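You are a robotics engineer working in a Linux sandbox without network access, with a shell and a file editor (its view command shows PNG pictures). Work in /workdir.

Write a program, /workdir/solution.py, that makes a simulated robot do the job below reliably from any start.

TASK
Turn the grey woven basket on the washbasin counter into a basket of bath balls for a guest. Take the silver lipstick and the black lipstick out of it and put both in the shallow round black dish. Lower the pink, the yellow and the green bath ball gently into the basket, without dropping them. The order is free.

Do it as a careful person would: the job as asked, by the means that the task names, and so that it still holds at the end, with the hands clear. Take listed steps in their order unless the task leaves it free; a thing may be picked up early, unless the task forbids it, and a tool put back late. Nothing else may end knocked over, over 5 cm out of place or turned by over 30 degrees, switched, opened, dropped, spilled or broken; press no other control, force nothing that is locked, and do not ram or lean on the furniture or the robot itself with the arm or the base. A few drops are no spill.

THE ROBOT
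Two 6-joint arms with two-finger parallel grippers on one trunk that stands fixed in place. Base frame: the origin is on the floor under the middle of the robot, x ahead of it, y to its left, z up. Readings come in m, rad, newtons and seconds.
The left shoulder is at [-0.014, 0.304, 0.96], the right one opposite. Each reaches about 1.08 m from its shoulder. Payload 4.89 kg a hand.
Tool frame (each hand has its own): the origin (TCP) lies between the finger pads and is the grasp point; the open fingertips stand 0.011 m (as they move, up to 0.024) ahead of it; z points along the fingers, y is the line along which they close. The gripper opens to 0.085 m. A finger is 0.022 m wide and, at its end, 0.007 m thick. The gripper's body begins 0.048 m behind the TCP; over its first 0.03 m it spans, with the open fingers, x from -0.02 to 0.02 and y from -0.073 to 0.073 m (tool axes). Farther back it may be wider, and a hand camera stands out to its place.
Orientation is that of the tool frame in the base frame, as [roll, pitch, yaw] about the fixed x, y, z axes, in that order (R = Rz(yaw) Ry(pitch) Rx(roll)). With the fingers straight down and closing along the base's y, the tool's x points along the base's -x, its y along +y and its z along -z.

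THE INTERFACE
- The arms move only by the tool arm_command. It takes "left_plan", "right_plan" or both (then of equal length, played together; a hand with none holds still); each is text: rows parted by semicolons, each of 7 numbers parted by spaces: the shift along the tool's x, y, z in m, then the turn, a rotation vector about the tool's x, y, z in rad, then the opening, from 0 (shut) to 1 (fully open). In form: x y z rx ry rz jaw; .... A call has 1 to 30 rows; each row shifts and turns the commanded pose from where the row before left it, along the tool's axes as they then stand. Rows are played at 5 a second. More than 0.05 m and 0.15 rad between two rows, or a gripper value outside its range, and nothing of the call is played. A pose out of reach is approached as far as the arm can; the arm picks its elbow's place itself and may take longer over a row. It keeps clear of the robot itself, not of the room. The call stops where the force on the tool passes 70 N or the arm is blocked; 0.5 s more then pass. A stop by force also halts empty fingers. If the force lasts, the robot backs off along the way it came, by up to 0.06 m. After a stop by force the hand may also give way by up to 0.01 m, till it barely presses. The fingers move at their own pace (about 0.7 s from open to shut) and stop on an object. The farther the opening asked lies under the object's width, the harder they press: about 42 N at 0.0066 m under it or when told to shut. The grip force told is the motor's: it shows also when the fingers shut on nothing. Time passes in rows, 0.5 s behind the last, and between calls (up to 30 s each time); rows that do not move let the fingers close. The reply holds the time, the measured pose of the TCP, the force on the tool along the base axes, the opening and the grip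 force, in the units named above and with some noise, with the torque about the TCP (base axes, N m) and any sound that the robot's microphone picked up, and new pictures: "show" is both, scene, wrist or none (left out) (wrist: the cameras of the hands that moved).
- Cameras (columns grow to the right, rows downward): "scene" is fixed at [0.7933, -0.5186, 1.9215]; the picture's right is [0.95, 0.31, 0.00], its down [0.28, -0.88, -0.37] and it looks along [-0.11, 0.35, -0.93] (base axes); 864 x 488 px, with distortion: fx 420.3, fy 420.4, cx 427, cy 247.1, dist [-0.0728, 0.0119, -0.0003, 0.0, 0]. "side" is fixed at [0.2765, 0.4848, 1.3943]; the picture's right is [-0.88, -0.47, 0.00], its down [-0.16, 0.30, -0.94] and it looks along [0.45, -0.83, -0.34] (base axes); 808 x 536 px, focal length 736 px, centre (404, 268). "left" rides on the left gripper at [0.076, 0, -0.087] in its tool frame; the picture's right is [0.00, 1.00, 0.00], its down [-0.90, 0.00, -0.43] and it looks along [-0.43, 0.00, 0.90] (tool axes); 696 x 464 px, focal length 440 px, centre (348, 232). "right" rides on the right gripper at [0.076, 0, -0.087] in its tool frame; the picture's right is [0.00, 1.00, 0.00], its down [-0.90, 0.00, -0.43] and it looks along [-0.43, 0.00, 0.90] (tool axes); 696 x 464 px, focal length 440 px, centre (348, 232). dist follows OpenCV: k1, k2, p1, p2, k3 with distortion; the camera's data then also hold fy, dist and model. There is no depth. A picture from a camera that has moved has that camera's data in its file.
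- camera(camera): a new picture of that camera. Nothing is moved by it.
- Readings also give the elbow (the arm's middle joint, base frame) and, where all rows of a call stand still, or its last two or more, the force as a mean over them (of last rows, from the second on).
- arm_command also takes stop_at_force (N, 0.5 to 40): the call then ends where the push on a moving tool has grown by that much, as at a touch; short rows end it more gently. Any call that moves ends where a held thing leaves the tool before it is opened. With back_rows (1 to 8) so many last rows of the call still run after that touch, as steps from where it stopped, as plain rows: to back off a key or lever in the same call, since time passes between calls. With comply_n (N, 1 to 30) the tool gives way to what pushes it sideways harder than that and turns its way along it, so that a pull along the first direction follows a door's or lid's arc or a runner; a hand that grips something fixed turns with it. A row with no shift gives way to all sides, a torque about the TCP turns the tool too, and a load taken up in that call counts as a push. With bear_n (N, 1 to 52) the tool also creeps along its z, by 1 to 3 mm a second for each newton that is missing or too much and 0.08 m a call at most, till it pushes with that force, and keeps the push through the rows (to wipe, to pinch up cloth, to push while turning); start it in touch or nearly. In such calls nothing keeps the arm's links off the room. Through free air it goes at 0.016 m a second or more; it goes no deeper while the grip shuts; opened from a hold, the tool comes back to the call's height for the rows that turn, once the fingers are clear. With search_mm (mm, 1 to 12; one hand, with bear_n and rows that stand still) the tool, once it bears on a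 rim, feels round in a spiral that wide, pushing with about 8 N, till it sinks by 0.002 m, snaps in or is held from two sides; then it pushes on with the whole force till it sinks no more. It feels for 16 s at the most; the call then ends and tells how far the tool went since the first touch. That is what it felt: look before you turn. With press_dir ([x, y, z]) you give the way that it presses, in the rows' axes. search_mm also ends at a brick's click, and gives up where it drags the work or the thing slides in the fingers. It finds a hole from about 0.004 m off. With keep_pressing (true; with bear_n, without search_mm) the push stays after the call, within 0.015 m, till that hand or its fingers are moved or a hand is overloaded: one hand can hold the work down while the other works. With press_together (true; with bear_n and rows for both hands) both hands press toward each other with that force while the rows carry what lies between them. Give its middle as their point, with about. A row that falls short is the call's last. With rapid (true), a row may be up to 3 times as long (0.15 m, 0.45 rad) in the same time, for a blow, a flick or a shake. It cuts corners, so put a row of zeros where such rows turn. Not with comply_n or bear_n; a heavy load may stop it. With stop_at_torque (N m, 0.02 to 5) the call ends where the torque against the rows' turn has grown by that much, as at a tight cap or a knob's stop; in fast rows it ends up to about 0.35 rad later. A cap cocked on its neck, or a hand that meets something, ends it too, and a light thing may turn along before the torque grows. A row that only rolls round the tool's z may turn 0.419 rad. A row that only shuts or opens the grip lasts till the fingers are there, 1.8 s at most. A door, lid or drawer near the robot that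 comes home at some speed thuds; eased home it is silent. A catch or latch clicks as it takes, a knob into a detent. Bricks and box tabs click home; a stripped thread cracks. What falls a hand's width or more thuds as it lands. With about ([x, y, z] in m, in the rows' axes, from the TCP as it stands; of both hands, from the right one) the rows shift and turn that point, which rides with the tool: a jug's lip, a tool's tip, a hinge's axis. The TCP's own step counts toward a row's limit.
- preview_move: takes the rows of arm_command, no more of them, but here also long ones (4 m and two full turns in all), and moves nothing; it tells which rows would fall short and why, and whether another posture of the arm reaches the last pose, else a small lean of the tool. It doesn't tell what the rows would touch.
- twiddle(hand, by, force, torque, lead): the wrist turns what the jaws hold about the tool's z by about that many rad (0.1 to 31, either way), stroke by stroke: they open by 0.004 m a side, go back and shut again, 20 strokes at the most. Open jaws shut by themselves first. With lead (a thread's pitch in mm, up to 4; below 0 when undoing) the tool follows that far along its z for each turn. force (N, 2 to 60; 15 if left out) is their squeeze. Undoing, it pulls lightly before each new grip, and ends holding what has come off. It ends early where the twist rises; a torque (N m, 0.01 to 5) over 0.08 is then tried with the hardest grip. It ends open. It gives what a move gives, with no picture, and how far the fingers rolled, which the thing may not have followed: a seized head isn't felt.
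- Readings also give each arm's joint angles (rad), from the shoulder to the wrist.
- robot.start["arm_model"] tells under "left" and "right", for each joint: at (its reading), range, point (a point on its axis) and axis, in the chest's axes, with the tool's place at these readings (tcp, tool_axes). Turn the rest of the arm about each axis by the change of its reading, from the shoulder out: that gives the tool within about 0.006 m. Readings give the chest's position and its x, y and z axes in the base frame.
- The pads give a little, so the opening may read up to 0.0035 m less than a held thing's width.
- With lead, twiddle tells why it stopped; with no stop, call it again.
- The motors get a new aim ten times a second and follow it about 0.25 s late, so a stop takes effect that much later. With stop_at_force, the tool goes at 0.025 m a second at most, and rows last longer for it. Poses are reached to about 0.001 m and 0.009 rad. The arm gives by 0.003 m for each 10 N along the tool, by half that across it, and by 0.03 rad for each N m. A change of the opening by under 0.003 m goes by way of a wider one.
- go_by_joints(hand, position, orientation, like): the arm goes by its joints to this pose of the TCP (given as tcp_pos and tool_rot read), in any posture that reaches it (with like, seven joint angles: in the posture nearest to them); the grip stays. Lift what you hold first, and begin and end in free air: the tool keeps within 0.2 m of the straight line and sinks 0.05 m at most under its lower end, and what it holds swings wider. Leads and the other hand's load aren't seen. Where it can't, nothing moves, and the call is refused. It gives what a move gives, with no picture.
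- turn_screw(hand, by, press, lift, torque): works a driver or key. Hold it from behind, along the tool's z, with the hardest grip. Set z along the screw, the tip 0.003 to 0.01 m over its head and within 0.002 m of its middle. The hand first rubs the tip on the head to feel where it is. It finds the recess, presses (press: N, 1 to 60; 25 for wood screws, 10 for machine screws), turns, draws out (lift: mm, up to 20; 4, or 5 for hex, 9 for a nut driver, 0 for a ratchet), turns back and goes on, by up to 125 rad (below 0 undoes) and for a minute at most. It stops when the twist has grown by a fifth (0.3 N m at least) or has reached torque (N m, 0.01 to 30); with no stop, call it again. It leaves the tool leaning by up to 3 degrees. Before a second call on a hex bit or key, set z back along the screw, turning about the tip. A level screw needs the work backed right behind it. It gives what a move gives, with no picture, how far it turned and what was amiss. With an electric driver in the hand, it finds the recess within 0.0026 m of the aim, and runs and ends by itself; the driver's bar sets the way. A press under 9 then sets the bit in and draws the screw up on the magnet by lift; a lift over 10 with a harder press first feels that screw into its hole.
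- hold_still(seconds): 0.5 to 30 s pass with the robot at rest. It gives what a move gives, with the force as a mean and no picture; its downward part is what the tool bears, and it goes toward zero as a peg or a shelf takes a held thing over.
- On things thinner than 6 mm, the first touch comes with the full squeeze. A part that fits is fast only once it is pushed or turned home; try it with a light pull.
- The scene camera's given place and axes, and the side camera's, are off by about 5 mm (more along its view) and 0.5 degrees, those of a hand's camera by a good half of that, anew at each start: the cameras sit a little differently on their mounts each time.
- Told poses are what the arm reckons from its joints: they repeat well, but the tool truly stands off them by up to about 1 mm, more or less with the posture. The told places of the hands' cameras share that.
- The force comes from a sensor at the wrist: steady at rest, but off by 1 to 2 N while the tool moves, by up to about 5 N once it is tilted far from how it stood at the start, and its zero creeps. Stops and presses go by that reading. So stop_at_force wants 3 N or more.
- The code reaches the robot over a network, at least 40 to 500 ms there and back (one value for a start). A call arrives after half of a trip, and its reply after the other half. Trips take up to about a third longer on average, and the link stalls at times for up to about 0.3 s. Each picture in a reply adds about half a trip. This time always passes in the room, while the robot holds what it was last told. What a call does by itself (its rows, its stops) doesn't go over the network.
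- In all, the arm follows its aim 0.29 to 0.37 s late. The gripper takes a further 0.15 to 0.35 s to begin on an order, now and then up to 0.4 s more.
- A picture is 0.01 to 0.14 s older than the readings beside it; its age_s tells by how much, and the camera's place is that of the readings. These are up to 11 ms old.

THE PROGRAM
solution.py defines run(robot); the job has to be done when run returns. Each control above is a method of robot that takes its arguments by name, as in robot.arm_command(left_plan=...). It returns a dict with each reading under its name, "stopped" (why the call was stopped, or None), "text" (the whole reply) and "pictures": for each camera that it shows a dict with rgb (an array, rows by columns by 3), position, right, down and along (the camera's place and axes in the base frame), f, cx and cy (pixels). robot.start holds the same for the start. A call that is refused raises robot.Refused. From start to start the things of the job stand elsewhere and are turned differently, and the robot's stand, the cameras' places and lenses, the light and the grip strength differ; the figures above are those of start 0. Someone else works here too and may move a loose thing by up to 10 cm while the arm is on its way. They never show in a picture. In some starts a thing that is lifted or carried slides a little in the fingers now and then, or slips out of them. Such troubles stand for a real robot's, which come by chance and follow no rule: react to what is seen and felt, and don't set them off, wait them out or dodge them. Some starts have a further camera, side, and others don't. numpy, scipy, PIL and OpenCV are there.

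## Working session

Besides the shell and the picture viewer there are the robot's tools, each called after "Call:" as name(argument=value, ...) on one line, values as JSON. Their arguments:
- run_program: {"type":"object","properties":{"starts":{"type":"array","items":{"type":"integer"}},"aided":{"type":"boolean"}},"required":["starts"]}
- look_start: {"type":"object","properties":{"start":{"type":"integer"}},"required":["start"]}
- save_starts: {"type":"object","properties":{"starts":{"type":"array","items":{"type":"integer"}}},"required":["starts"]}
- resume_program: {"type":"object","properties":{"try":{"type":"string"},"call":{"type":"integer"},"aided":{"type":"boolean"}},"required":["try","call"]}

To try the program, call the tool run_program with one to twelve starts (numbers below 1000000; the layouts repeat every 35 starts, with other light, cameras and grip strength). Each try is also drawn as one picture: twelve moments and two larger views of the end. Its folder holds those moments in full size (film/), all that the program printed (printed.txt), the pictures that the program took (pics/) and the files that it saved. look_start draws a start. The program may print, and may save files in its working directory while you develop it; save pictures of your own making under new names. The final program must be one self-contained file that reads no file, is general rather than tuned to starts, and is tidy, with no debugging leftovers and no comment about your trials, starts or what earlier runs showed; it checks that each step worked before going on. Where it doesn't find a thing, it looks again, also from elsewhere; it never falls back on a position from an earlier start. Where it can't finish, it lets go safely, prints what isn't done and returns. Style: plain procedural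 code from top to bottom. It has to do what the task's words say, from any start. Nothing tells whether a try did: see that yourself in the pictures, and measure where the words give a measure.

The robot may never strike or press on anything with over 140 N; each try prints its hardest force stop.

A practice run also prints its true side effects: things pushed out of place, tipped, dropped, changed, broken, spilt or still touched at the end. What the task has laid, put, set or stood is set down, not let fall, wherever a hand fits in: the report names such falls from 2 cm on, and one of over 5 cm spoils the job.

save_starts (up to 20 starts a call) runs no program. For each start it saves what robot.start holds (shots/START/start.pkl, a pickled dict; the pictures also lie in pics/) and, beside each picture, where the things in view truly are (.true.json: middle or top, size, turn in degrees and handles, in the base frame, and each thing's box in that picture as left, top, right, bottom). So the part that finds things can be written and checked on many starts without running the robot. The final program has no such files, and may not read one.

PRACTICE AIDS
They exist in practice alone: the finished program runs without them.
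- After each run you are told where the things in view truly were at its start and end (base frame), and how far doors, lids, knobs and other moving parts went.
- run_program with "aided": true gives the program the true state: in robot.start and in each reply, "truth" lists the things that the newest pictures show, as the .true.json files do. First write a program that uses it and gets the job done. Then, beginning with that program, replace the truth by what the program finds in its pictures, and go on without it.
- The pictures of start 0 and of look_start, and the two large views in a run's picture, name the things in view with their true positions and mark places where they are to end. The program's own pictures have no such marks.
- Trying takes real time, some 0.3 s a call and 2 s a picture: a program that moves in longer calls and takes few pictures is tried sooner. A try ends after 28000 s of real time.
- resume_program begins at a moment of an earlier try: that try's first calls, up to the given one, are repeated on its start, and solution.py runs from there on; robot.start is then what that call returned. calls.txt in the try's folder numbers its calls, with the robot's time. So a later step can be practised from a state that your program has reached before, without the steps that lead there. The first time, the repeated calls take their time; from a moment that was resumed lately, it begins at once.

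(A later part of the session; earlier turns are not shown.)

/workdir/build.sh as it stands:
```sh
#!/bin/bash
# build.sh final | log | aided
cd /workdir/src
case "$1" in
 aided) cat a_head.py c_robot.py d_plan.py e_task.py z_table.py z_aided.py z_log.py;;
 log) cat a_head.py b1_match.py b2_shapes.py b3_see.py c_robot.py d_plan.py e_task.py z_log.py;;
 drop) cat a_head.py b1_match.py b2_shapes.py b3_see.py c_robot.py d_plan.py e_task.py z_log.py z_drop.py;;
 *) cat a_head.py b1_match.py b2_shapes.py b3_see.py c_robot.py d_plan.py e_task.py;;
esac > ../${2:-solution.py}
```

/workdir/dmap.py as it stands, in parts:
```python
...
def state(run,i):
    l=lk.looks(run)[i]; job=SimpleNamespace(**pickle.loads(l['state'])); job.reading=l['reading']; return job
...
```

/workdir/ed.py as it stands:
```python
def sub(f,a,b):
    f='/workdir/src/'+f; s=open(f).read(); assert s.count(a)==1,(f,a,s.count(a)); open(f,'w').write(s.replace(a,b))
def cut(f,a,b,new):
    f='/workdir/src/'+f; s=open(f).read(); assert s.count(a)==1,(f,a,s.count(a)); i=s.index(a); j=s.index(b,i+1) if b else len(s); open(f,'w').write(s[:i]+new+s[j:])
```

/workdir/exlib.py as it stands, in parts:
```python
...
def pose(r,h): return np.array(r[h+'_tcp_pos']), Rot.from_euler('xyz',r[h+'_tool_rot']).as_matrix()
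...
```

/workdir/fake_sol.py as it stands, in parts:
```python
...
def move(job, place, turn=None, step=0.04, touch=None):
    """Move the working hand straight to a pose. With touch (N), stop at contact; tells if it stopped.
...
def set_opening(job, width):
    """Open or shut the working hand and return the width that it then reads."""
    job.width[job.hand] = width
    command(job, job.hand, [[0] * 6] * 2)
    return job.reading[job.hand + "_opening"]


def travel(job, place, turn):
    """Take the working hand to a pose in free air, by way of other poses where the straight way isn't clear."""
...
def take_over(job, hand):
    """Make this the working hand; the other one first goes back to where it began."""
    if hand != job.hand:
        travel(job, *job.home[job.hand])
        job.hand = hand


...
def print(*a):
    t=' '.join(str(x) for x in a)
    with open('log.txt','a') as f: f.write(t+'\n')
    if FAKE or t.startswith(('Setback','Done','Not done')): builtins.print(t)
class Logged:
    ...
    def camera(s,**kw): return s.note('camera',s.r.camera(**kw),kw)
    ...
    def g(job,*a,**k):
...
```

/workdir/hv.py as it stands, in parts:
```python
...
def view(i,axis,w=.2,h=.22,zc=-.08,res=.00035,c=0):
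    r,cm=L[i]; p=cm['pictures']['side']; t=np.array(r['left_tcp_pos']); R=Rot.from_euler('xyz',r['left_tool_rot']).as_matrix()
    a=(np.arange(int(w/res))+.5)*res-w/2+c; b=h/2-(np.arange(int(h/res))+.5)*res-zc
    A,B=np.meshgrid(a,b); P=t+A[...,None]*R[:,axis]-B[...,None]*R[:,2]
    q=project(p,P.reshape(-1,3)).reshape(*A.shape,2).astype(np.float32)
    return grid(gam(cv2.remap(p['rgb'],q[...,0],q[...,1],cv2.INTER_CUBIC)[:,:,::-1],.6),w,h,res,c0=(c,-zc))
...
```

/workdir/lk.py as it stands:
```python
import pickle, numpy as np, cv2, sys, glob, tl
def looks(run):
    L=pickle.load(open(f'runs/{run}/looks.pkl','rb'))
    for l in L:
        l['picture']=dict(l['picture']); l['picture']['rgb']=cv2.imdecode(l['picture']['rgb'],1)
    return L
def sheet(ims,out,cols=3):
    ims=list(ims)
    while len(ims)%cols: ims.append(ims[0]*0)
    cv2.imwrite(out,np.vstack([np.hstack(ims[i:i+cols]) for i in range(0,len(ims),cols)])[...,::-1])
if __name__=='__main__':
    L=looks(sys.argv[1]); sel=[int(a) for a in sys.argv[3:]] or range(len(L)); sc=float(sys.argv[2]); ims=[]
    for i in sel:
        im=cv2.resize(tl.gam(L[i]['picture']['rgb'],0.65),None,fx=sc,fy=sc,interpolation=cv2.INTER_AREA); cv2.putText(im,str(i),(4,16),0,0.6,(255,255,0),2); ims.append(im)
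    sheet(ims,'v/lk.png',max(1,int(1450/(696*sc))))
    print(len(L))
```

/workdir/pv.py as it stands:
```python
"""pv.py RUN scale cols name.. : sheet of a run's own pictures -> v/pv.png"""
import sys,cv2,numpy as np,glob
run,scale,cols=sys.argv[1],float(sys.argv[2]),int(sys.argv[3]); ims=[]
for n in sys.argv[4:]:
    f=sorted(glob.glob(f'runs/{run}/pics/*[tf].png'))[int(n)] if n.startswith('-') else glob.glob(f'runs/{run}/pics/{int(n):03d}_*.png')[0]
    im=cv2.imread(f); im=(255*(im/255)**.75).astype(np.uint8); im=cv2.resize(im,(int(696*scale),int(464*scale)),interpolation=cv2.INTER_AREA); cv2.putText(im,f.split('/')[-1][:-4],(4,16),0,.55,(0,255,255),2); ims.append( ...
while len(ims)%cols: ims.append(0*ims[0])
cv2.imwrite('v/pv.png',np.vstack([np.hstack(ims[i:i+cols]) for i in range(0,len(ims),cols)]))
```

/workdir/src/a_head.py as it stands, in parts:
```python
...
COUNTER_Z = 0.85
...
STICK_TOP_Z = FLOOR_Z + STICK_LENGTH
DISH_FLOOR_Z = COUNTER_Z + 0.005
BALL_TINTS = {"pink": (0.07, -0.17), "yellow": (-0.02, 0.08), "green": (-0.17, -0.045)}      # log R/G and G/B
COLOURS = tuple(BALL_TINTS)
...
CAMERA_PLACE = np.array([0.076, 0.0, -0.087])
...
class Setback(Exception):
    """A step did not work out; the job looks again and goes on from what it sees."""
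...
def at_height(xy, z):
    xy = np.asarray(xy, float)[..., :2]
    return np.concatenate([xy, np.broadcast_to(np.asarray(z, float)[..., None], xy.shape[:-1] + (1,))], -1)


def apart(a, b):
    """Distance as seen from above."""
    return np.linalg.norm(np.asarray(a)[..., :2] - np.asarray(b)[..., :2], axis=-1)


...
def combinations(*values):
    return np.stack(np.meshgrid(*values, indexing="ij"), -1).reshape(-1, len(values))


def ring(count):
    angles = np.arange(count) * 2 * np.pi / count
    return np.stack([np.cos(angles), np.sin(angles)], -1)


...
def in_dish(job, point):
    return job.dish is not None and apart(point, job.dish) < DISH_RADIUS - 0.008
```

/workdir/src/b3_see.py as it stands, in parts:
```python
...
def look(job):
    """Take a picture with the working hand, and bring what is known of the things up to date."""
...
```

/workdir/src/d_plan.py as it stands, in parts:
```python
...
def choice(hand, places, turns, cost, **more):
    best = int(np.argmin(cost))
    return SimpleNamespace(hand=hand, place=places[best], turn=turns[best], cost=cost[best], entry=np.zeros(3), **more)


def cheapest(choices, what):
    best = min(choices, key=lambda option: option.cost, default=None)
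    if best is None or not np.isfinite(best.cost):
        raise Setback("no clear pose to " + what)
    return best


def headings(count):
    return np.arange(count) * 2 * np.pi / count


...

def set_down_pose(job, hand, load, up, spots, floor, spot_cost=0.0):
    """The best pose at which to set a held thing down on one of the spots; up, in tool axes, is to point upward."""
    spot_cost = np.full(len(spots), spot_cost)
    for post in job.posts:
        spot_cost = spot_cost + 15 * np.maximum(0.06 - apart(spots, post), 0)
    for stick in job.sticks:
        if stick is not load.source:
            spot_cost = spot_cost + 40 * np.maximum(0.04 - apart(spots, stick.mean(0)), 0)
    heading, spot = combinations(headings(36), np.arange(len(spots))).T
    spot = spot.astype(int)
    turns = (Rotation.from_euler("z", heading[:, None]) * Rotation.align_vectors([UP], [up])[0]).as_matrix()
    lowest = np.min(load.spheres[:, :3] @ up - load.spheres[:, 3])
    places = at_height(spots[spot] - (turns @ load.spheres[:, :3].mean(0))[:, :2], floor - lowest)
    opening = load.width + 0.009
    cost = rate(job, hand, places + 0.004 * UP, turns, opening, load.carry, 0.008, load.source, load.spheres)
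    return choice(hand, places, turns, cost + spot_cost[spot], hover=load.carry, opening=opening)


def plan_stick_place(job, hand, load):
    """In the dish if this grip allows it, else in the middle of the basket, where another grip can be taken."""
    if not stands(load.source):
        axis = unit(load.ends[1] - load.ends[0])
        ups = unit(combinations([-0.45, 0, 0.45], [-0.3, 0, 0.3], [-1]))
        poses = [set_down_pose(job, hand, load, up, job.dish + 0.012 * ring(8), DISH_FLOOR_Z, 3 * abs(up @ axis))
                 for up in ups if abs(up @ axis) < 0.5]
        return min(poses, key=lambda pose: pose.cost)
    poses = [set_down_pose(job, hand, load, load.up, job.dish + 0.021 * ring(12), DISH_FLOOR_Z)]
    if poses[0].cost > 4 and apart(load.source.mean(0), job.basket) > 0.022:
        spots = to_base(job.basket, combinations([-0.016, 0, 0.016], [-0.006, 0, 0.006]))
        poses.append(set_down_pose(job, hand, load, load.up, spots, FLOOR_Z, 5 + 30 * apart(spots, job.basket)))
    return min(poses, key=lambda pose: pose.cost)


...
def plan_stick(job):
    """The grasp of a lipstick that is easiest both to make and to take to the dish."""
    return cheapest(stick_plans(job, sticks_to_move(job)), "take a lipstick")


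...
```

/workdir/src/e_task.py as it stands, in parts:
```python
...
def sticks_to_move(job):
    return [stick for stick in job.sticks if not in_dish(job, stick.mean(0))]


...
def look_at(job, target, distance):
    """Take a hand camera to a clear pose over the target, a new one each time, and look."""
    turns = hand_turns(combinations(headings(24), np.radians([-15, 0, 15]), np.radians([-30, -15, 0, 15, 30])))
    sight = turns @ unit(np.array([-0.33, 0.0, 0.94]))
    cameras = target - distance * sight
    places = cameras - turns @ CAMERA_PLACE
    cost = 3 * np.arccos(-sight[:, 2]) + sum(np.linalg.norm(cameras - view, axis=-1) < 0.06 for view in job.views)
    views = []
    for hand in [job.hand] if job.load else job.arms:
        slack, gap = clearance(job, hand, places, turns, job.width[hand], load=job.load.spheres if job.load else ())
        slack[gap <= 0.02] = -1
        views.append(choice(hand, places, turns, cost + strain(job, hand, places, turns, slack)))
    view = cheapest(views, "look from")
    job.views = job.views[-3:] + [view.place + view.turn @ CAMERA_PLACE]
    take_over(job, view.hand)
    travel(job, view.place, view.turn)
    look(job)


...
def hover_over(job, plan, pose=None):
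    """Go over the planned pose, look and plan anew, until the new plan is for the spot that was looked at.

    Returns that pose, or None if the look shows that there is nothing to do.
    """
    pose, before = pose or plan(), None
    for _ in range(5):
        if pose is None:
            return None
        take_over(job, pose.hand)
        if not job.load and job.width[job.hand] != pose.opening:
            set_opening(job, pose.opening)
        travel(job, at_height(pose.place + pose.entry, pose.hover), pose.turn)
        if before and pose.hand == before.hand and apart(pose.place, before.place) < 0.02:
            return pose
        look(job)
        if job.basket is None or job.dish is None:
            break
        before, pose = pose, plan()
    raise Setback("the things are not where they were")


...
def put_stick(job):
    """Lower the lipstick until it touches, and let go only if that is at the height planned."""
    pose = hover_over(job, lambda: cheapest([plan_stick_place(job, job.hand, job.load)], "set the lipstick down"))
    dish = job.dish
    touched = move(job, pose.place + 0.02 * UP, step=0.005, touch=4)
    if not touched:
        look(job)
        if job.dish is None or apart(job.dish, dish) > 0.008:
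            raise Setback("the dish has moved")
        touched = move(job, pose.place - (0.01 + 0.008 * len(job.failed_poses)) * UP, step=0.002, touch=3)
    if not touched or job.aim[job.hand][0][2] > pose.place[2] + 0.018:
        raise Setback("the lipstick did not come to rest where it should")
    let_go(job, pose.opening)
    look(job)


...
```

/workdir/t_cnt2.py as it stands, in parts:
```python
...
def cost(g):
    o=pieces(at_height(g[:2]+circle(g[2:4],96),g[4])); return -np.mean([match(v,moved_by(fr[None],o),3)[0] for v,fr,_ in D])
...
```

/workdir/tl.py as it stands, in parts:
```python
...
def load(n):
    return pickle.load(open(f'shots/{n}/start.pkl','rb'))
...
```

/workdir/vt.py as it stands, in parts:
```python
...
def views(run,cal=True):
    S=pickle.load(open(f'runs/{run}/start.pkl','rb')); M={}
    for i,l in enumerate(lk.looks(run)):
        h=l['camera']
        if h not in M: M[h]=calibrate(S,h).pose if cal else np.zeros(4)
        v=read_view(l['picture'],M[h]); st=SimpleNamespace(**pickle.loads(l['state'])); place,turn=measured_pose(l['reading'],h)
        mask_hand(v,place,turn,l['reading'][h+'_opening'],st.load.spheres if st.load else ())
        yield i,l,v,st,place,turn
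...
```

```bash
cd /workdir && python - <<'E'
import lk,tl,numpy as np
for run,idx in (('026_start1016',(12,13,14,15)),('026_start2111',(12,13,14,15,24,25,26))):
    L=lk.looks(run)
    for i in idx:
        print(run,i,[np.round(t['centre'],3).tolist() for t in tl.get(L[i]['truth'],'bath fizzer')],[np.round(t['centre'],3).tolist() for t in tl.get(L[i]['truth'],'woven basket')])
E
sed -n 208,232p runs/026_start2111/log.txt | cut -c1-150
```

```text
026_start1016 12 [[0.745, -0.102, 0.874], [0.694, -0.165, 0.874], [0.686, -0.247, 0.874]] [[0.794, -0.299, 0.894]]
026_start1016 13 [[0.745, -0.102, 0.874], [0.694, -0.165, 0.874], [0.686, -0.247, 0.874]] [[0.794, -0.299, 0.894]]
026_start1016 14 [[0.745, -0.102, 0.874], [0.751, -0.178, 0.874], [0.686, -0.247, 0.874]] [[0.794, -0.299, 0.894]]
026_start1016 15 [[0.745, -0.102, 0.874], [0.751, -0.178, 0.874], [0.686, -0.247, 0.874]] [[0.794, -0.299, 0.894]]
026_start2111 12 [[0.742, -0.105, 0.874], [0.683, -0.158, 0.874], [0.665, -0.262, 0.874]] [[0.809, -0.314, 0.894]]
026_start2111 13 [[0.742, -0.105, 0.874], [0.683, -0.158, 0.874], [0.665, -0.262, 0.874]] [[0.809, -0.314, 0.894]]
026_start2111 14 [[0.742, -0.105, 0.874], [0.735, -0.178, 0.874], [0.665, -0.262, 0.874]] [[0.809, -0.314, 0.894]]
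026_start2111 15 [[0.742, -0.105, 0.874], [0.735, -0.178, 0.874], [0.665, -0.262, 0.874]] [[0.809, -0.314, 0.894]]
026_start2111 24 [[0.786, -0.308, 0.988], [0.835, -0.32, 0.878], [0.794, -0.353, 0.878]] [[0.807, -0.318, 0.894]]
026_start2111 25 [[0.812, -0.332, 1.169], [0.835, -0.321, 0.878], [0.795, -0.354, 0.878]] [[0.808, -0.318, 0.894]]
026_start2111 26 [[0.793, -0.312, 0.987], [0.835, -0.321, 0.878], [0.795, -0.354, 0.878]] [[0.808, -0.318, 0.894]]
== put_ball
    basket_place right [ 0.793  -0.3067  0.9128] lean 6 cost 12.12 lift 19.8  0.2s
#129 t259.4 cpu31 arm r [0.7951, -0.3105, 1.0035] [-174.0, 0.0, 118.0] F [0.2, 0.3, -0.2] w 0.0498 
#130 camera right
    saw[26] s 1 di 4 s 1 bk 3 b 2 b 1 s 1 s 1 posts 2   0.3s
    basket_place right [ 0.7923 -0.305   0.9083] lean 6 cost 7.30 lift 15.2  0.2s
#131 t261.0 cpu31 arm r [0.7943, -0.3089, 1.0033] [-174.0, 0.0, 118.0] F [-0.5, 0.4, -0.6] w 0.0498 
#132 t263.9 cpu31 arm r [0.7946, -0.309, 0.9489] [-174.0, 0.0, 118.0] F [-0.3, 0.3, -0.1] w 0.0498 
#133 t265.7 cpu31 arm r [0.7924, -0.3053, 0.9243] [-174.0, 0.0, 118.0] F [-0.7, 0.3, 0.1] w 0.0498 
#134 t268.2 cpu31 arm r [0.7923, -0.3053, 0.9075] [-174.0, 0.0, 118.0] F [-0.5, 0.2, 0.4] w 0.0498 
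#135 t269.5 cpu31 arm r [0.7923, -0.3053, 0.9075] [-174.0, 0.0, 118.0] F [-0.3, 0.3, 0.8] w 0.0543 
#136 t271.1 cpu31 arm r [0.7923, -0.3055, 0.9381] [-174.0, 0.0, 118.0] F [-0.4, 0.4, 0.5] w 0.0543 
#137 t272.4 cpu31 arm r [0.7925, -0.3048, 0.9835] [-174.0, 0.0, 118.0] F [0.0, 0.6, 0.0] w 0.0543 
#138 t276.8 cpu31 arm r [0.8128, -0.3134, 1.0393] [180.0, -0.0, -120.0] F [-0.2, 0.5, -0.3] w 0.0543 
#139 camera right
    saw[27] s 0 di 4 s 1 b 0 bk 0 b 0 b 0 s 0 s 1 posts 2   0.4s
== survey
#140 t280.0 cpu32 arm r [0.8069, -0.3052, 1.1846] [-180.0, -15.0, -60.0] F [-0.7, 0.7, -0.4] w 0.0543 
#141 camera right
    saw[28] s 1 di 2 s 1 b 1 bk 2 b 1 b 1 s 1 s 1 posts 2   0.3s
#142 t285.3 cpu32 arm r [0.4058, -0.3872, 1.2621] [180.0, -0.0, -180.0] F [-0.1, 0.8, 0.3] w 0.0543 
Done: the lipsticks are in the dish, the balls in the basket.
```

```bash
cd /workdir && cat runs/023_start1008/printed.txt; ls runs/023_start1008/pics/*.png | xargs -n1 basename | sed 's/.png//' | tr '\n' ' '; echo; grep -n -E "camera|hold" runs/023_start1008/calls.txt | cut -d: -f2 | tr '\n' ';' | sed 's/ camera//g'
```

```text
Setback: the dish has moved
Setback: no clear pose to set the lipstick down
Done: the lipsticks are in the dish, the balls in the basket.
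000_left 000_right 000_scene 000_side 001_scene 004_right 008_right 019_right 025_left 035_left 037_left 041_left 048_left 052_left 056_left 062_left 067_left 077_left 082_left 085_left 089_left 094_left 098_left 107_left 111_left 116_left 120_left 129_left 132_left 138_left 142_left 151_left 161_left 164_left 174_left 176_left 181_right 191_right 194_right 204_right 206_right 217_left 221_left 229_left 238_left 241_left 244_left 253_left 258_right 268_right 271_right 279_right 282_right 291_right 294_right 305_right 307_right 
1 1.1 s;3 7.2 s;6 18.8 s;15 31.6 s;19 45.6 s;27 59.0 s;29 61.5 s;32 66.8 s;33 68.8 s hold_still;37 78.1 s;40 86.4 s;43 91.7 s;48 99.6 s;51 111.4 s;59 125.9 s;60 127.8 s hold_still;63 132.9 s;66 137.5 s;69 142.5 s;74 149.9 s;77 158.0 s;85 169.8 s;88 175.0 s;93 182.9 s;96 190.1 s;104 203.7 s;107 208.8 s;112 216.7 s;115 224.1 s;123 239.1 s;132 253.7 s;135 261.2 s;144 273.7 s;146 275.8 s;150 289.1 s;159 307.0 s;161 315.3 s;170 332.0 s;172 339.9 s;182 361.3 s;185 370.3 s;193 386.4 s;201 398.7 s;204 411.3 s;206 413.3 s;215 430.1 s;219 449.1 s;228 468.7 s;231 476.1 s;239 492.6 s;241 495.4 s;250 509.4 s;253 514.8 s;263 538.0 s;265 540.2 s;
```

```bash
cd /workdir && python pv.py 023_start1008 0.5 4 19 25 35 37 41 48 52 56 62 67 77 82 && cp v/pv.png v/pv_1008.png; sed -n 25,42p runs/023_start1008/calls.txt | tr '\n' ';'
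```

```text
25 57.0 s arm_command;26 58.9 s arm_command;27 59.0 s camera;28 61.4 s arm_command;29 61.5 s camera;30 62.9 s arm_command;31 66.8 s arm_command;32 66.8 s camera;33 68.8 s hold_still;34 70.3 s arm_command;35 71.7 s arm_command;36 78.0 s arm_command;37 78.1 s camera;38 85.2 s arm_command;39 86.3 s arm_command;40 86.4 s camera;41 87.7 s arm_command;42 91.6 s arm_command;
```

View /workdir/v/pv_1008.png

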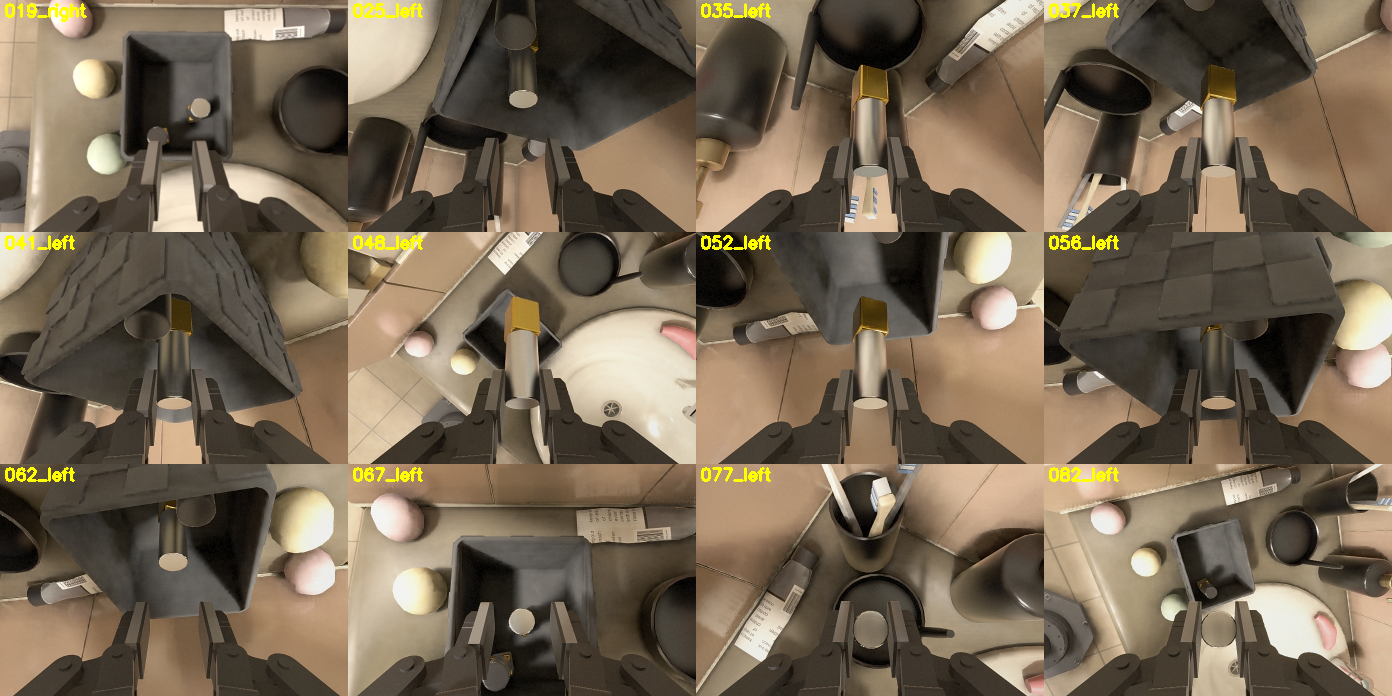

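```bash
cd /workdir && cat > solution.py <<'E'
def run(robot):
    for t in robot.camera(camera="scene")["truth"] + robot.camera(camera="side")["truth"] if "side" in robot.start["pictures"] else robot.camera(camera="scene")["truth"]:
        if t["name"] in ("ring dish", "woven basket"):
            print(t["name"], t["centre"])
E
```

```text
(no output)
```

Call:
resume_program(try="runs/023_start1008", call=146, aided=true)

```text
start 1008: the program ran to its end; ended at 276 s after 1 calls; force stops 0; side effects: none; picture: runs/027_start1008/film.png
truly, at the start (base frame, m): lipstick middle [0.824, 0.248, 0.887], turned -80.0 degrees; ring dish middle [0.96, 0.241, 0.912], turned -90.0 degrees; bath fizzer middle [0.634, 0.364, 0.874], turned -73.0 degrees; woven basket middle [0.8, 0.26, 0.894], turned -90.0 degrees; bath fizzer middle [0.668, 0.28, 0.874], turned -80.0 degrees; bath fizzer middle [0.689, 0.184, 0.874], turned -16.0 degrees; spray trigger middle [0.645, 0.458, 1.238], turned to -0.0 degrees (shut 0.0, open 22.0); room spray bottle middle [0.654, 0.433, 1.179], turned -160.0 degrees; scent refill box middle [0.715, 0.428, 1.169], turned -84.0 degrees; candle glass middle [0.648, 0.558, 1.117], turned -90.0 degrees; first aid tin lid middle [0.612, 0.668, 1.155], turned to -0.0 degrees (shut 0.0, open 100.0); heater stop valve middle [0.638, 0.621, 1.378], turned to 90.0 degrees (shut 0.0, open 90.0); first aid tin middle [0.612, 0.668, 1.111], turned -90.0 degrees
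truly, at the end (base frame, m): lipstick middle [0.95, 0.25, 0.888], turned -77.0 degrees; ring dish middle [0.962, 0.233, 0.912], turned -87.0 degrees; lipstick middle [0.956, 0.215, 0.888], turned -127.0 degrees; bath fizzer middle [0.634, 0.364, 0.874], turned -73.0 degrees; woven basket middle [0.764, 0.248, 0.894], turned -90.0 degrees; bath fizzer middle [0.668, 0.28, 0.874], turned -80.0 degrees; bath fizzer middle [0.765, 0.275, 0.878], turned 11.0 degrees; scent refill box middle [0.715, 0.428, 1.169], turned -84.0 degrees; room spray bottle middle [0.654, 0.433, 1.179], turned -160.0 degrees; spray trigger middle [0.645, 0.458, 1.238], turned to -0.0 degrees (shut 0.0, open 22.0); lipstick cap middle [0.95, 0.25, 0.905], turned -77.0 degrees; lipstick cap middle [0.956, 0.215, 0.905], turned -127.0 degrees; candle glass middle [0.648, 0.558, 1.117], turned -90.0 degrees; soap dispenser pump middle [1.042, 0.14, 1.029], slid to -0.0 (shut 0.0, open 0.014); toothbrush middle [1.025, 0.287, 0.946], turned -129.0 degrees; squeezed toothpaste tube middle [0.913, 0.362, 0.86], turned -90.0 degrees
truly, parts that move: spray trigger turns from 0 (shut) to 22 (open) degrees: -0 at the start, -0 to -0 on the way, -0 at the end; first aid tin lid turns from 0 (shut) to 100 (open) degrees: -0 at the start, -0 to -0 on the way, -0 at the end; heater stop valve turns from 0 (shut) to 90 (open) degrees: 90 at the start, 90 to 90 on the way, 90 at the end; soap dispenser pump slides from 0 (shut) to 14 (open) mm: -0 at the start, -0 to -0 on the way, -0 at the end
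ring dish [0.962, 0.233, 0.912]
woven basket [0.764, 0.248, 0.894]
```

Call:
resume_program(try="runs/023_start1008", call=107, aided=true)

```text
start 1008: the program ran to its end; ended at 209 s after 1 calls; force stops 0; side effects: lipstick/cap is still touched; picture: runs/028_start1008/film.png
truly, at the start (base frame, m): lipstick middle [0.824, 0.248, 0.887], turned -80.0 degrees; ring dish middle [0.96, 0.241, 0.912], turned -90.0 degrees; bath fizzer middle [0.634, 0.364, 0.874], turned -73.0 degrees; woven basket middle [0.8, 0.26, 0.894], turned -90.0 degrees; bath fizzer middle [0.668, 0.28, 0.874], turned -80.0 degrees; bath fizzer middle [0.689, 0.184, 0.874], turned -16.0 degrees; spray trigger middle [0.645, 0.458, 1.238], turned to -0.0 degrees (shut 0.0, open 22.0); room spray bottle middle [0.654, 0.433, 1.179], turned -160.0 degrees; scent refill box middle [0.715, 0.428, 1.169], turned -84.0 degrees; candle glass middle [0.648, 0.558, 1.117], turned -90.0 degrees; first aid tin lid middle [0.612, 0.668, 1.155], turned to -0.0 degrees (shut 0.0, open 100.0); heater stop valve middle [0.638, 0.621, 1.378], turned to 90.0 degrees (shut 0.0, open 90.0); first aid tin middle [0.612, 0.668, 1.111], turned -90.0 degrees
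truly, at the end (base frame, m): ring dish middle [0.96, 0.241, 0.912], turned -90.0 degrees; lipstick middle [0.952, 0.224, 0.91], turned -130.0 degrees; bath fizzer middle [0.634, 0.364, 0.874], turned -73.0 degrees; woven basket middle [0.775, 0.248, 0.894], turned -90.0 degrees; bath fizzer middle [0.668, 0.28, 0.874], turned -80.0 degrees; bath fizzer middle [0.689, 0.184, 0.874], turned -16.0 degrees; lipstick cap middle [0.952, 0.224, 0.927], turned -130.0 degrees; lipstick cap middle [0.949, 0.26, 0.905], turned -80.0 degrees; toothbrush middle [1.025, 0.287, 0.946], turned -129.0 degrees; toothbrush middle [1.048, 0.285, 0.946], turned -59.0 degrees; toothbrush cup middle [1.038, 0.3, 0.908], turned -90.0 degrees; toothbrush middle [1.034, 0.327, 0.944], turned 88.0 degrees; soap dispenser middle [1.053, 0.142, 0.925], turned -82.0 degrees; soap dispenser pump middle [1.042, 0.14, 1.029], slid to -0.0 (shut 0.0, open 0.014); squeezed toothpaste tube cap middle [0.982, 0.362, 0.867], turned -90.0 degrees; squeezed toothpaste tube middle [0.913, 0.362, 0.86], turned -90.0 degrees
truly, parts that move: spray trigger turns from 0 (shut) to 22 (open) degrees: -0 at the start, -0 to -0 on the way, -0 at the end; first aid tin lid turns from 0 (shut) to 100 (open) degrees: -0 at the start, -0 to -0 on the way, -0 at the end; heater stop valve turns from 0 (shut) to 90 (open) degrees: 90 at the start, 90 to 90 on the way, 90 at the end; soap dispenser pump slides from 0 (shut) to 14 (open) mm: -0 at the start, -0 to -0 on the way, -0 at the end
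ring dish [0.96, 0.241, 0.912]
woven basket [0.775, 0.248, 0.894]
```

```bash
cd /workdir && python pv.py 023_start1008 0.5 4 89 94 98 107 111 116 120 129 132 138 142 151 && cp v/pv.png v/pv_1008.png; python - <<'E'
import json,numpy as np
for n in (89,94,98,107,111,116,120,129,132,138,142,151):
    d=json.load(open(f'/workdir/runs/023_start1008/pics/{n:03d}_left.json'))
    r,dn,a=[np.array(d[k]) for k in('right','down','along')]
    x=-.9*dn-.43*a; z=-.43*dn+.9*a; tcp=np.array(d['position'])-.076*x+.087*z
    print(n,tcp.round(3),z.round(2))
E
```

```text
89 [0.945 0.254 0.954] [ 0.47  0.4  -0.78]
94 [0.945 0.255 0.983] [ 0.47  0.4  -0.78]
98 [0.755 0.206 0.984] [-0.    0.31 -0.95]
107 [0.775 0.232 1.028] [-0.    0.31 -0.95]
111 [0.775 0.231 0.956] [-0.    0.31 -0.95]
116 [0.775 0.231 0.983] [-0.    0.31 -0.95]
120 [0.776 0.225 0.983] [ 0.09  0.69 -0.72]
129 [0.946 0.22  1.029] [ 0.61  0.35 -0.71]
132 [0.946 0.22  0.955] [ 0.6   0.35 -0.72]
138 [0.947 0.22  0.983] [ 0.6   0.35 -0.72]
142 [0.683 0.182 0.982] [ 0.4   0.11 -0.91]
151 [0.779 0.265 1.003] [ 0.18  0.41 -0.89]
```

View /workdir/v/pv_1008.png

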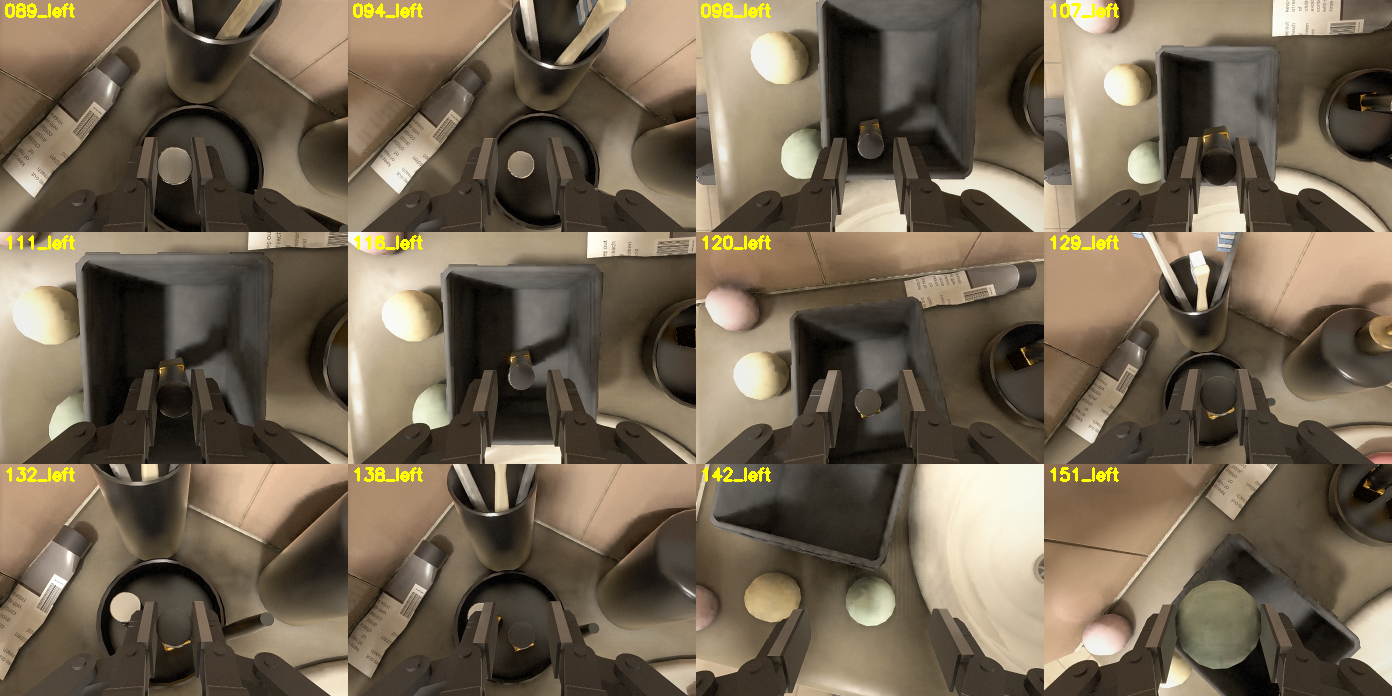

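```bash
cd /workdir && cat solution.py && cat ed.py && sed -n 104,146p runs/023_start1008/calls.txt | tr '\n' ';'
```

```text
def run(robot):
    for t in robot.camera(camera="scene")["truth"] + robot.camera(camera="side")["truth"] if "side" in robot.start["pictures"] else robot.camera(camera="scene")["truth"]:
        if t["name"] in ("ring dish", "woven basket"):
            print(t["name"], t["centre"])
def sub(f,a,b):
    f='/workdir/src/'+f; s=open(f).read(); assert s.count(a)==1,(f,a,s.count(a)); open(f,'w').write(s.replace(a,b))
def cut(f,a,b,new):
    f='/workdir/src/'+f; s=open(f).read(); assert s.count(a)==1,(f,a,s.count(a)); i=s.index(a); j=s.index(b,i+1) if b else len(s); open(f,'w').write(s[:i]+new+s[j:])
104 203.7 s camera;105 205.0 s arm_command;106 208.7 s arm_command;107 208.8 s camera;108 212.5 s arm_command;109 214.0 s arm_command;110 215.6 s arm_command;111 216.7 s arm_command;112 216.7 s camera;113 221.8 s arm_command;114 224.0 s arm_command;115 224.1 s camera;116 225.8 s arm_command;117 230.3 s arm_command;118 231.6 s arm_command;119 233.9 s arm_command;120 235.4 s arm_command;121 237.1 s arm_command;122 239.0 s arm_command;123 239.1 s camera;124 240.5 s arm_command;125 243.6 s arm_command;126 245.3 s arm_command;127 247.6 s arm_command;128 249.1 s arm_command;129 250.6 s arm_command;130 251.9 s arm_command;131 253.6 s arm_command;132 253.7 s camera;133 259.2 s arm_command;134 261.1 s arm_command;135 261.2 s camera;136 262.6 s arm_command;137 264.7 s arm_command;138 265.9 s arm_command;139 267.6 s arm_command;140 269.3 s arm_command;141 271.0 s arm_command;142 272.1 s arm_command;143 273.6 s arm_command;144 273.7 s camera;145 275.7 s arm_command;146 275.8 s camera;
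```

Call:
resume_program(try="runs/023_start1008", call=112, aided=true)

```text
start 1008: the program ran to its end; ended at 217 s after 1 calls; force stops 0; side effects: none; picture: runs/029_start1008/film.png
truly, at the start (base frame, m): lipstick middle [0.824, 0.248, 0.887], turned -80.0 degrees; ring dish middle [0.96, 0.241, 0.912], turned -90.0 degrees; bath fizzer middle [0.634, 0.364, 0.874], turned -73.0 degrees; woven basket middle [0.8, 0.26, 0.894], turned -90.0 degrees; bath fizzer middle [0.668, 0.28, 0.874], turned -80.0 degrees; bath fizzer middle [0.689, 0.184, 0.874], turned -16.0 degrees; spray trigger middle [0.645, 0.458, 1.238], turned to -0.0 degrees (shut 0.0, open 22.0); room spray bottle middle [0.654, 0.433, 1.179], turned -160.0 degrees; scent refill box middle [0.715, 0.428, 1.169], turned -84.0 degrees; candle glass middle [0.648, 0.558, 1.117], turned -90.0 degrees; first aid tin lid middle [0.612, 0.668, 1.155], turned to -0.0 degrees (shut 0.0, open 100.0); heater stop valve middle [0.638, 0.621, 1.378], turned to 90.0 degrees (shut 0.0, open 90.0); first aid tin middle [0.612, 0.668, 1.111], turned -90.0 degrees
truly, at the end (base frame, m): lipstick middle [0.949, 0.26, 0.888], turned -80.0 degrees; ring dish middle [0.96, 0.241, 0.912], turned -90.0 degrees; lipstick middle [0.952, 0.224, 0.888], turned -130.0 degrees; bath fizzer middle [0.634, 0.364, 0.874], turned -73.0 degrees; woven basket middle [0.775, 0.248, 0.894], turned -90.0 degrees; bath fizzer middle [0.668, 0.28, 0.874], turned -80.0 degrees; bath fizzer middle [0.689, 0.184, 0.874], turned -16.0 degrees; lipstick cap middle [0.952, 0.224, 0.905], turned -130.0 degrees; lipstick cap middle [0.949, 0.26, 0.905], turned -80.0 degrees; toothbrush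 middle [1.025, 0.287, 0.946], turned -129.0 degrees; toothbrush middle [1.048, 0.285, 0.946], turned -59.0 degrees; soap dispenser pump middle [1.042, 0.14, 1.029], slid to -0.0 (shut 0.0, open 0.014); toothbrush middle [1.034, 0.327, 0.944], turned 88.0 degrees; toothbrush cup middle [1.038, 0.3, 0.908], turned -90.0 degrees; soap dispenser middle [1.053, 0.142, 0.925], turned -82.0 degrees; squeezed toothpaste tube cap middle [0.982, 0.362, 0.867], turned -90.0 degrees
truly, parts that move: spray trigger turns from 0 (shut) to 22 (open) degrees: -0 at the start, -0 to -0 on the way, -0 at the end; first aid tin lid turns from 0 (shut) to 100 (open) degrees: -0 at the start, -0 to -0 on the way, -0 at the end; heater stop valve turns from 0 (shut) to 90 (open) degrees: 90 at the start, 90 to 90 on the way, 90 at the end; soap dispenser pump slides from 0 (shut) to 14 (open) mm: -0 at the start, -0 to -0 on the way, -0 at the end
ring dish [0.96, 0.241, 0.912]
woven basket [0.775, 0.248, 0.894]
```

Call:
resume_program(try="runs/023_start1008", call=113, aided=true)

```text
start 1008: the program ran to its end; ended at 222 s after 1 calls; force stops 0; side effects: ring stand is still touched; picture: runs/030_start1008/film.png
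truly, at the start (base frame, m): lipstick middle [0.824, 0.248, 0.887], turned -80.0 degrees; ring dish middle [0.96, 0.241, 0.912], turned -90.0 degrees; bath fizzer middle [0.634, 0.364, 0.874], turned -73.0 degrees; woven basket middle [0.8, 0.26, 0.894], turned -90.0 degrees; bath fizzer middle [0.668, 0.28, 0.874], turned -80.0 degrees; bath fizzer middle [0.689, 0.184, 0.874], turned -16.0 degrees; spray trigger middle [0.645, 0.458, 1.238], turned to -0.0 degrees (shut 0.0, open 22.0); room spray bottle middle [0.654, 0.433, 1.179], turned -160.0 degrees; scent refill box middle [0.715, 0.428, 1.169], turned -84.0 degrees; candle glass middle [0.648, 0.558, 1.117], turned -90.0 degrees; first aid tin lid middle [0.612, 0.668, 1.155], turned to -0.0 degrees (shut 0.0, open 100.0); heater stop valve middle [0.638, 0.621, 1.378], turned to 90.0 degrees (shut 0.0, open 90.0); first aid tin middle [0.612, 0.668, 1.111], turned -90.0 degrees
truly, at the end (base frame, m): lipstick middle [0.95, 0.25, 0.888], turned -77.0 degrees; ring dish middle [0.962, 0.233, 0.912], turned -87.0 degrees; lipstick middle [0.956, 0.215, 0.888], turned -127.0 degrees; bath fizzer middle [0.634, 0.364, 0.874], turned -73.0 degrees; woven basket middle [0.775, 0.248, 0.894], turned -90.0 degrees; bath fizzer middle [0.668, 0.28, 0.874], turned -80.0 degrees; bath fizzer middle [0.689, 0.184, 0.874], turned -16.0 degrees; lipstick cap middle [0.956, 0.215, 0.905], turned -127.0 degrees; lipstick cap middle [0.95, 0.25, 0.905], turned -77.0 degrees; toothbrush middle [1.025, 0.287, 0.946], turned -129.0 degrees; toothbrush middle [1.048, 0.285, 0.946], turned -59.0 degrees; soap dispenser pump middle [1.042, 0.14, 1.029], slid to -0.0 (shut 0.0, open 0.014); toothbrush middle [1.034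, 0.327, 0.944], turned 88.0 degrees; toothbrush cup middle [1.038, 0.3, 0.908], turned -90.0 degrees; soap dispenser middle [1.053, 0.142, 0.925], turned -82.0 degrees; squeezed toothpaste tube cap middle [0.982, 0.362, 0.867], turned -90.0 degrees
truly, parts that move: spray trigger turns from 0 (shut) to 22 (open) degrees: -0 at the start, -0 to -0 on the way, -0 at the end; first aid tin lid turns from 0 (shut) to 100 (open) degrees: -0 at the start, -0 to -0 on the way, -0 at the end; heater stop valve turns from 0 (shut) to 90 (open) degrees: 90 at the start, 90 to 90 on the way, 90 at the end; soap dispenser pump slides from 0 (shut) to 14 (open) mm: -0 at the start, -0 to -0 on the way, -0 at the end
ring dish [0.962, 0.233, 0.912]
woven basket [0.775, 0.248, 0.894]
```

```bash
cd /workdir
cat > /tmp/e1.py <<'E'
from ed import *
sub('a_head.py','''DISH_FLOOR_Z = COUNTER_Z + 0.005
''','''STICK_SPACING = 0.031                             # nearer than this, the square bases of two lipsticks may touch
DISH_FLOOR_Z = COUNTER_Z + 0.005
''')
cut('d_plan.py','def set_down_pose(','    heading, spot = combinations(headings(36)','''def crowding(distance, least):
    """The cost of two lipsticks being this near to each other."""
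    return np.where(distance < least, np.inf, 40 * np.maximum(0.04 - distance, 0))


def set_down_pose(job, hand, load, up, spots, floor, spot_cost=0.0, leave_room=False):
    """The best pose at which to set a held thing down on one of the spots; up, in tool axes, is to point upward.

    With leave_room, a spot counts as better if another one, far enough from it, stays within reach.
    """
    spot_cost = np.full(len(spots), spot_cost)
    for post in job.posts:
        spot_cost = spot_cost + 15 * np.maximum(0.06 - apart(spots, post), 0)
    for stick in job.sticks:
        if stick is not load.source:
            spot_cost = spot_cost + crowding(apart(spots, stick.mean(0)), STICK_SPACING if up is load.up else 0)
''')
sub('d_plan.py','''    return choice(hand, places, turns, cost + spot_cost[spot], hover=load.carry, opening=opening)
''','''    cost += spot_cost[spot]
    if leave_room:
        easiest = np.minimum(cost.reshape(-1, len(spots)).min(0), 9)
        second = np.min(easiest + crowding(cdist(spots, spots), STICK_SPACING + 0.004), 1)
        cost += np.minimum(second - easiest.min(), 3)[spot]
    return choice(hand, places, turns, cost, hover=load.carry, opening=opening)
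''')
sub('d_plan.py','''    poses = [set_down_pose(job, hand, load, load.up, job.dish + 0.021 * ring(12), DISH_FLOOR_Z)]
    if poses[0].cost > 4 and apart(load.source.mean(0), job.basket) > 0.022:
''','''    spots = job.dish + np.vstack([0.021 * ring(12), 0.029 * ring(18)])
    first = not any(in_dish(job, stick.mean(0)) for stick in job.sticks)
    poses = [set_down_pose(job, hand, load, load.up, spots, DISH_FLOOR_Z, 100 * (apart(spots, job.dish) - 0.021), first)]
    stuck = load is job.load and len(job.failed_poses) > 1
    if poses[0].cost > 4 + first and (stuck or apart(load.source.mean(0), job.basket) > 0.022):
''')
sub('e_task.py','''    """Take a hand camera to a clear pose over the target, a new one each time, and look."""''','''    """Take a hand camera to a clear pose over the target, a new one each time, and look; with none, look from here."""''')
sub('e_task.py','''    view = cheapest(views, "look from")
    job.views = job.views[-3:] + [view.place + view.turn @ CAMERA_PLACE]
    take_over(job, view.hand)
    travel(job, view.place, view.turn)
    look(job)
''','''    view = min(views, key=lambda option: option.cost)
    if np.isfinite(view.cost):
        job.views = job.views[-3:] + [view.place + view.turn @ CAMERA_PLACE]
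        take_over(job, view.hand)
        travel(job, view.place, view.turn)
    look(job)
''')
sub('e_task.py','''    Returns that pose, or None if the look shows that there is nothing to do.
''','''    The fingers narrow before the move and widen after it, where there is known to be room for that.
    Returns the pose, or None if the look shows that there is nothing to do.
''')
sub('e_task.py','''        if not job.load and job.width[job.hand] != pose.opening:
            set_opening(job, pose.opening)
        travel(job, at_height(pose.place + pose.entry, pose.hover), pose.turn)
''','''        if not job.load and job.width[job.hand] > pose.opening:
            set_opening(job, pose.opening)
        travel(job, at_height(pose.place + pose.entry, pose.hover), pose.turn)
        if not job.load and job.width[job.hand] < pose.opening:
            set_opening(job, pose.opening)
''')
sub('e_task.py','''    if not touched:
        look(job)
        if job.dish is None or apart(job.dish, dish) > 0.008:
            raise Setback("the dish has moved")
        touched = move(''','''    if not touched and in_dish(job, pose.place):
        look(job)
        if job.dish is None or apart(job.dish, dish) > 0.008:
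            raise Setback("the dish has moved")
    if not touched:
        touched = move(''')
E
PYTHONPATH=. python /tmp/e1.py && ./build.sh final && python -m py_compile solution.py && awk 'length>120{print FILENAME": "FNR": "length}' solution.py
cat > dtest.py <<'E'
from dmap import *
import time
for run,i in (('026_start1008',4),('026_start1008',5),('026_start1008',9),('026_start1008',14),('026_start2128',4),('026_start2109',3),('026_start2111',3),('026_start1042',3),('026_start2115',3)):
    job=state(run,i); job.failed_poses=[]
    if job.load: print('load'); continue
    t=time.time(); out=[]
    for k in range(4):
        if not sticks_to_move(job): break
        try: g=plan_stick(job)
        except Setback as e: out.append(str(e)); break
        p=plan_stick_place(job,g.hand,g.load); new=p.place+g.load.ends@p.turn.T
        job.sticks=[s for s in job.sticks if s is not g.load.source]+[new]
        out.append('%s lean %.0f total %.1f place %.1f %s %s'%(g.hand,np.degrees(np.arccos(-g.turn[2,2]*.999999)),g.cost,p.cost,'DISH' if in_dish(job,new.mean(0)) else 'basket',((new.mean(0)[:2]-job.dish)*1000).round()))
    print(run,i,'%.1fs'%(time.time()-t),*out,sep='\n    ')
E
python dtest.py
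```

```text
solution.py: 1065: 121
026_start1008
    4
    3.0s
    left lean 32 total 8.0 place 3.2 DISH [-18. -10.]
    left lean 18 total 11.1 place 7.8 basket [-167.  -10.]
    left lean 38 total 6.7 place 2.4 DISH [-15.  25.]
026_start1008
    5
    2.9s
    left lean 32 total 5.8 place 2.4 DISH [-18. -10.]
    left lean 18 total 10.5 place 7.4 basket [-163.   -9.]
    left lean 32 total 4.8 place 2.5 DISH [-14.  25.]
026_start1008
    9
    1.7s
    left lean 18 total 9.9 place 7.3 basket [-166.  -12.]
    left lean 32 total 4.8 place 2.4 DISH [-22. -19.]
026_start1008
    14
    0.9s
    left lean 32 total 5.5 place 3.4 DISH [-22. -19.]
026_start2128
    4
    4.0s
    right lean 38 total 11.2 place 6.9 basket [-164.   12.]
    no clear pose to take a lipstick
026_start2109
    3
    1.5s
    right lean 26 total 2.7 place 1.2 DISH [18. 11.]
026_start2111
    3
    2.7s
    right lean 26 total 2.3 place 1.0 DISH [10. 18.]
    right lean 10 total 3.5 place 2.0 DISH [-22.  19.]
026_start1042
    3
    4.5s
    right lean 0 total 2.3 place 1.9 DISH [10. 18.]
    right lean 0 total 4.4 place 1.5 DISH [-11. -18.]
026_start2115
    3
    3.3s
    right lean 26 total 2.5 place 1.1 DISH [-21.  -0.]
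    right lean 18 total 4.4 place 1.7 DISH [11. 18.]
```

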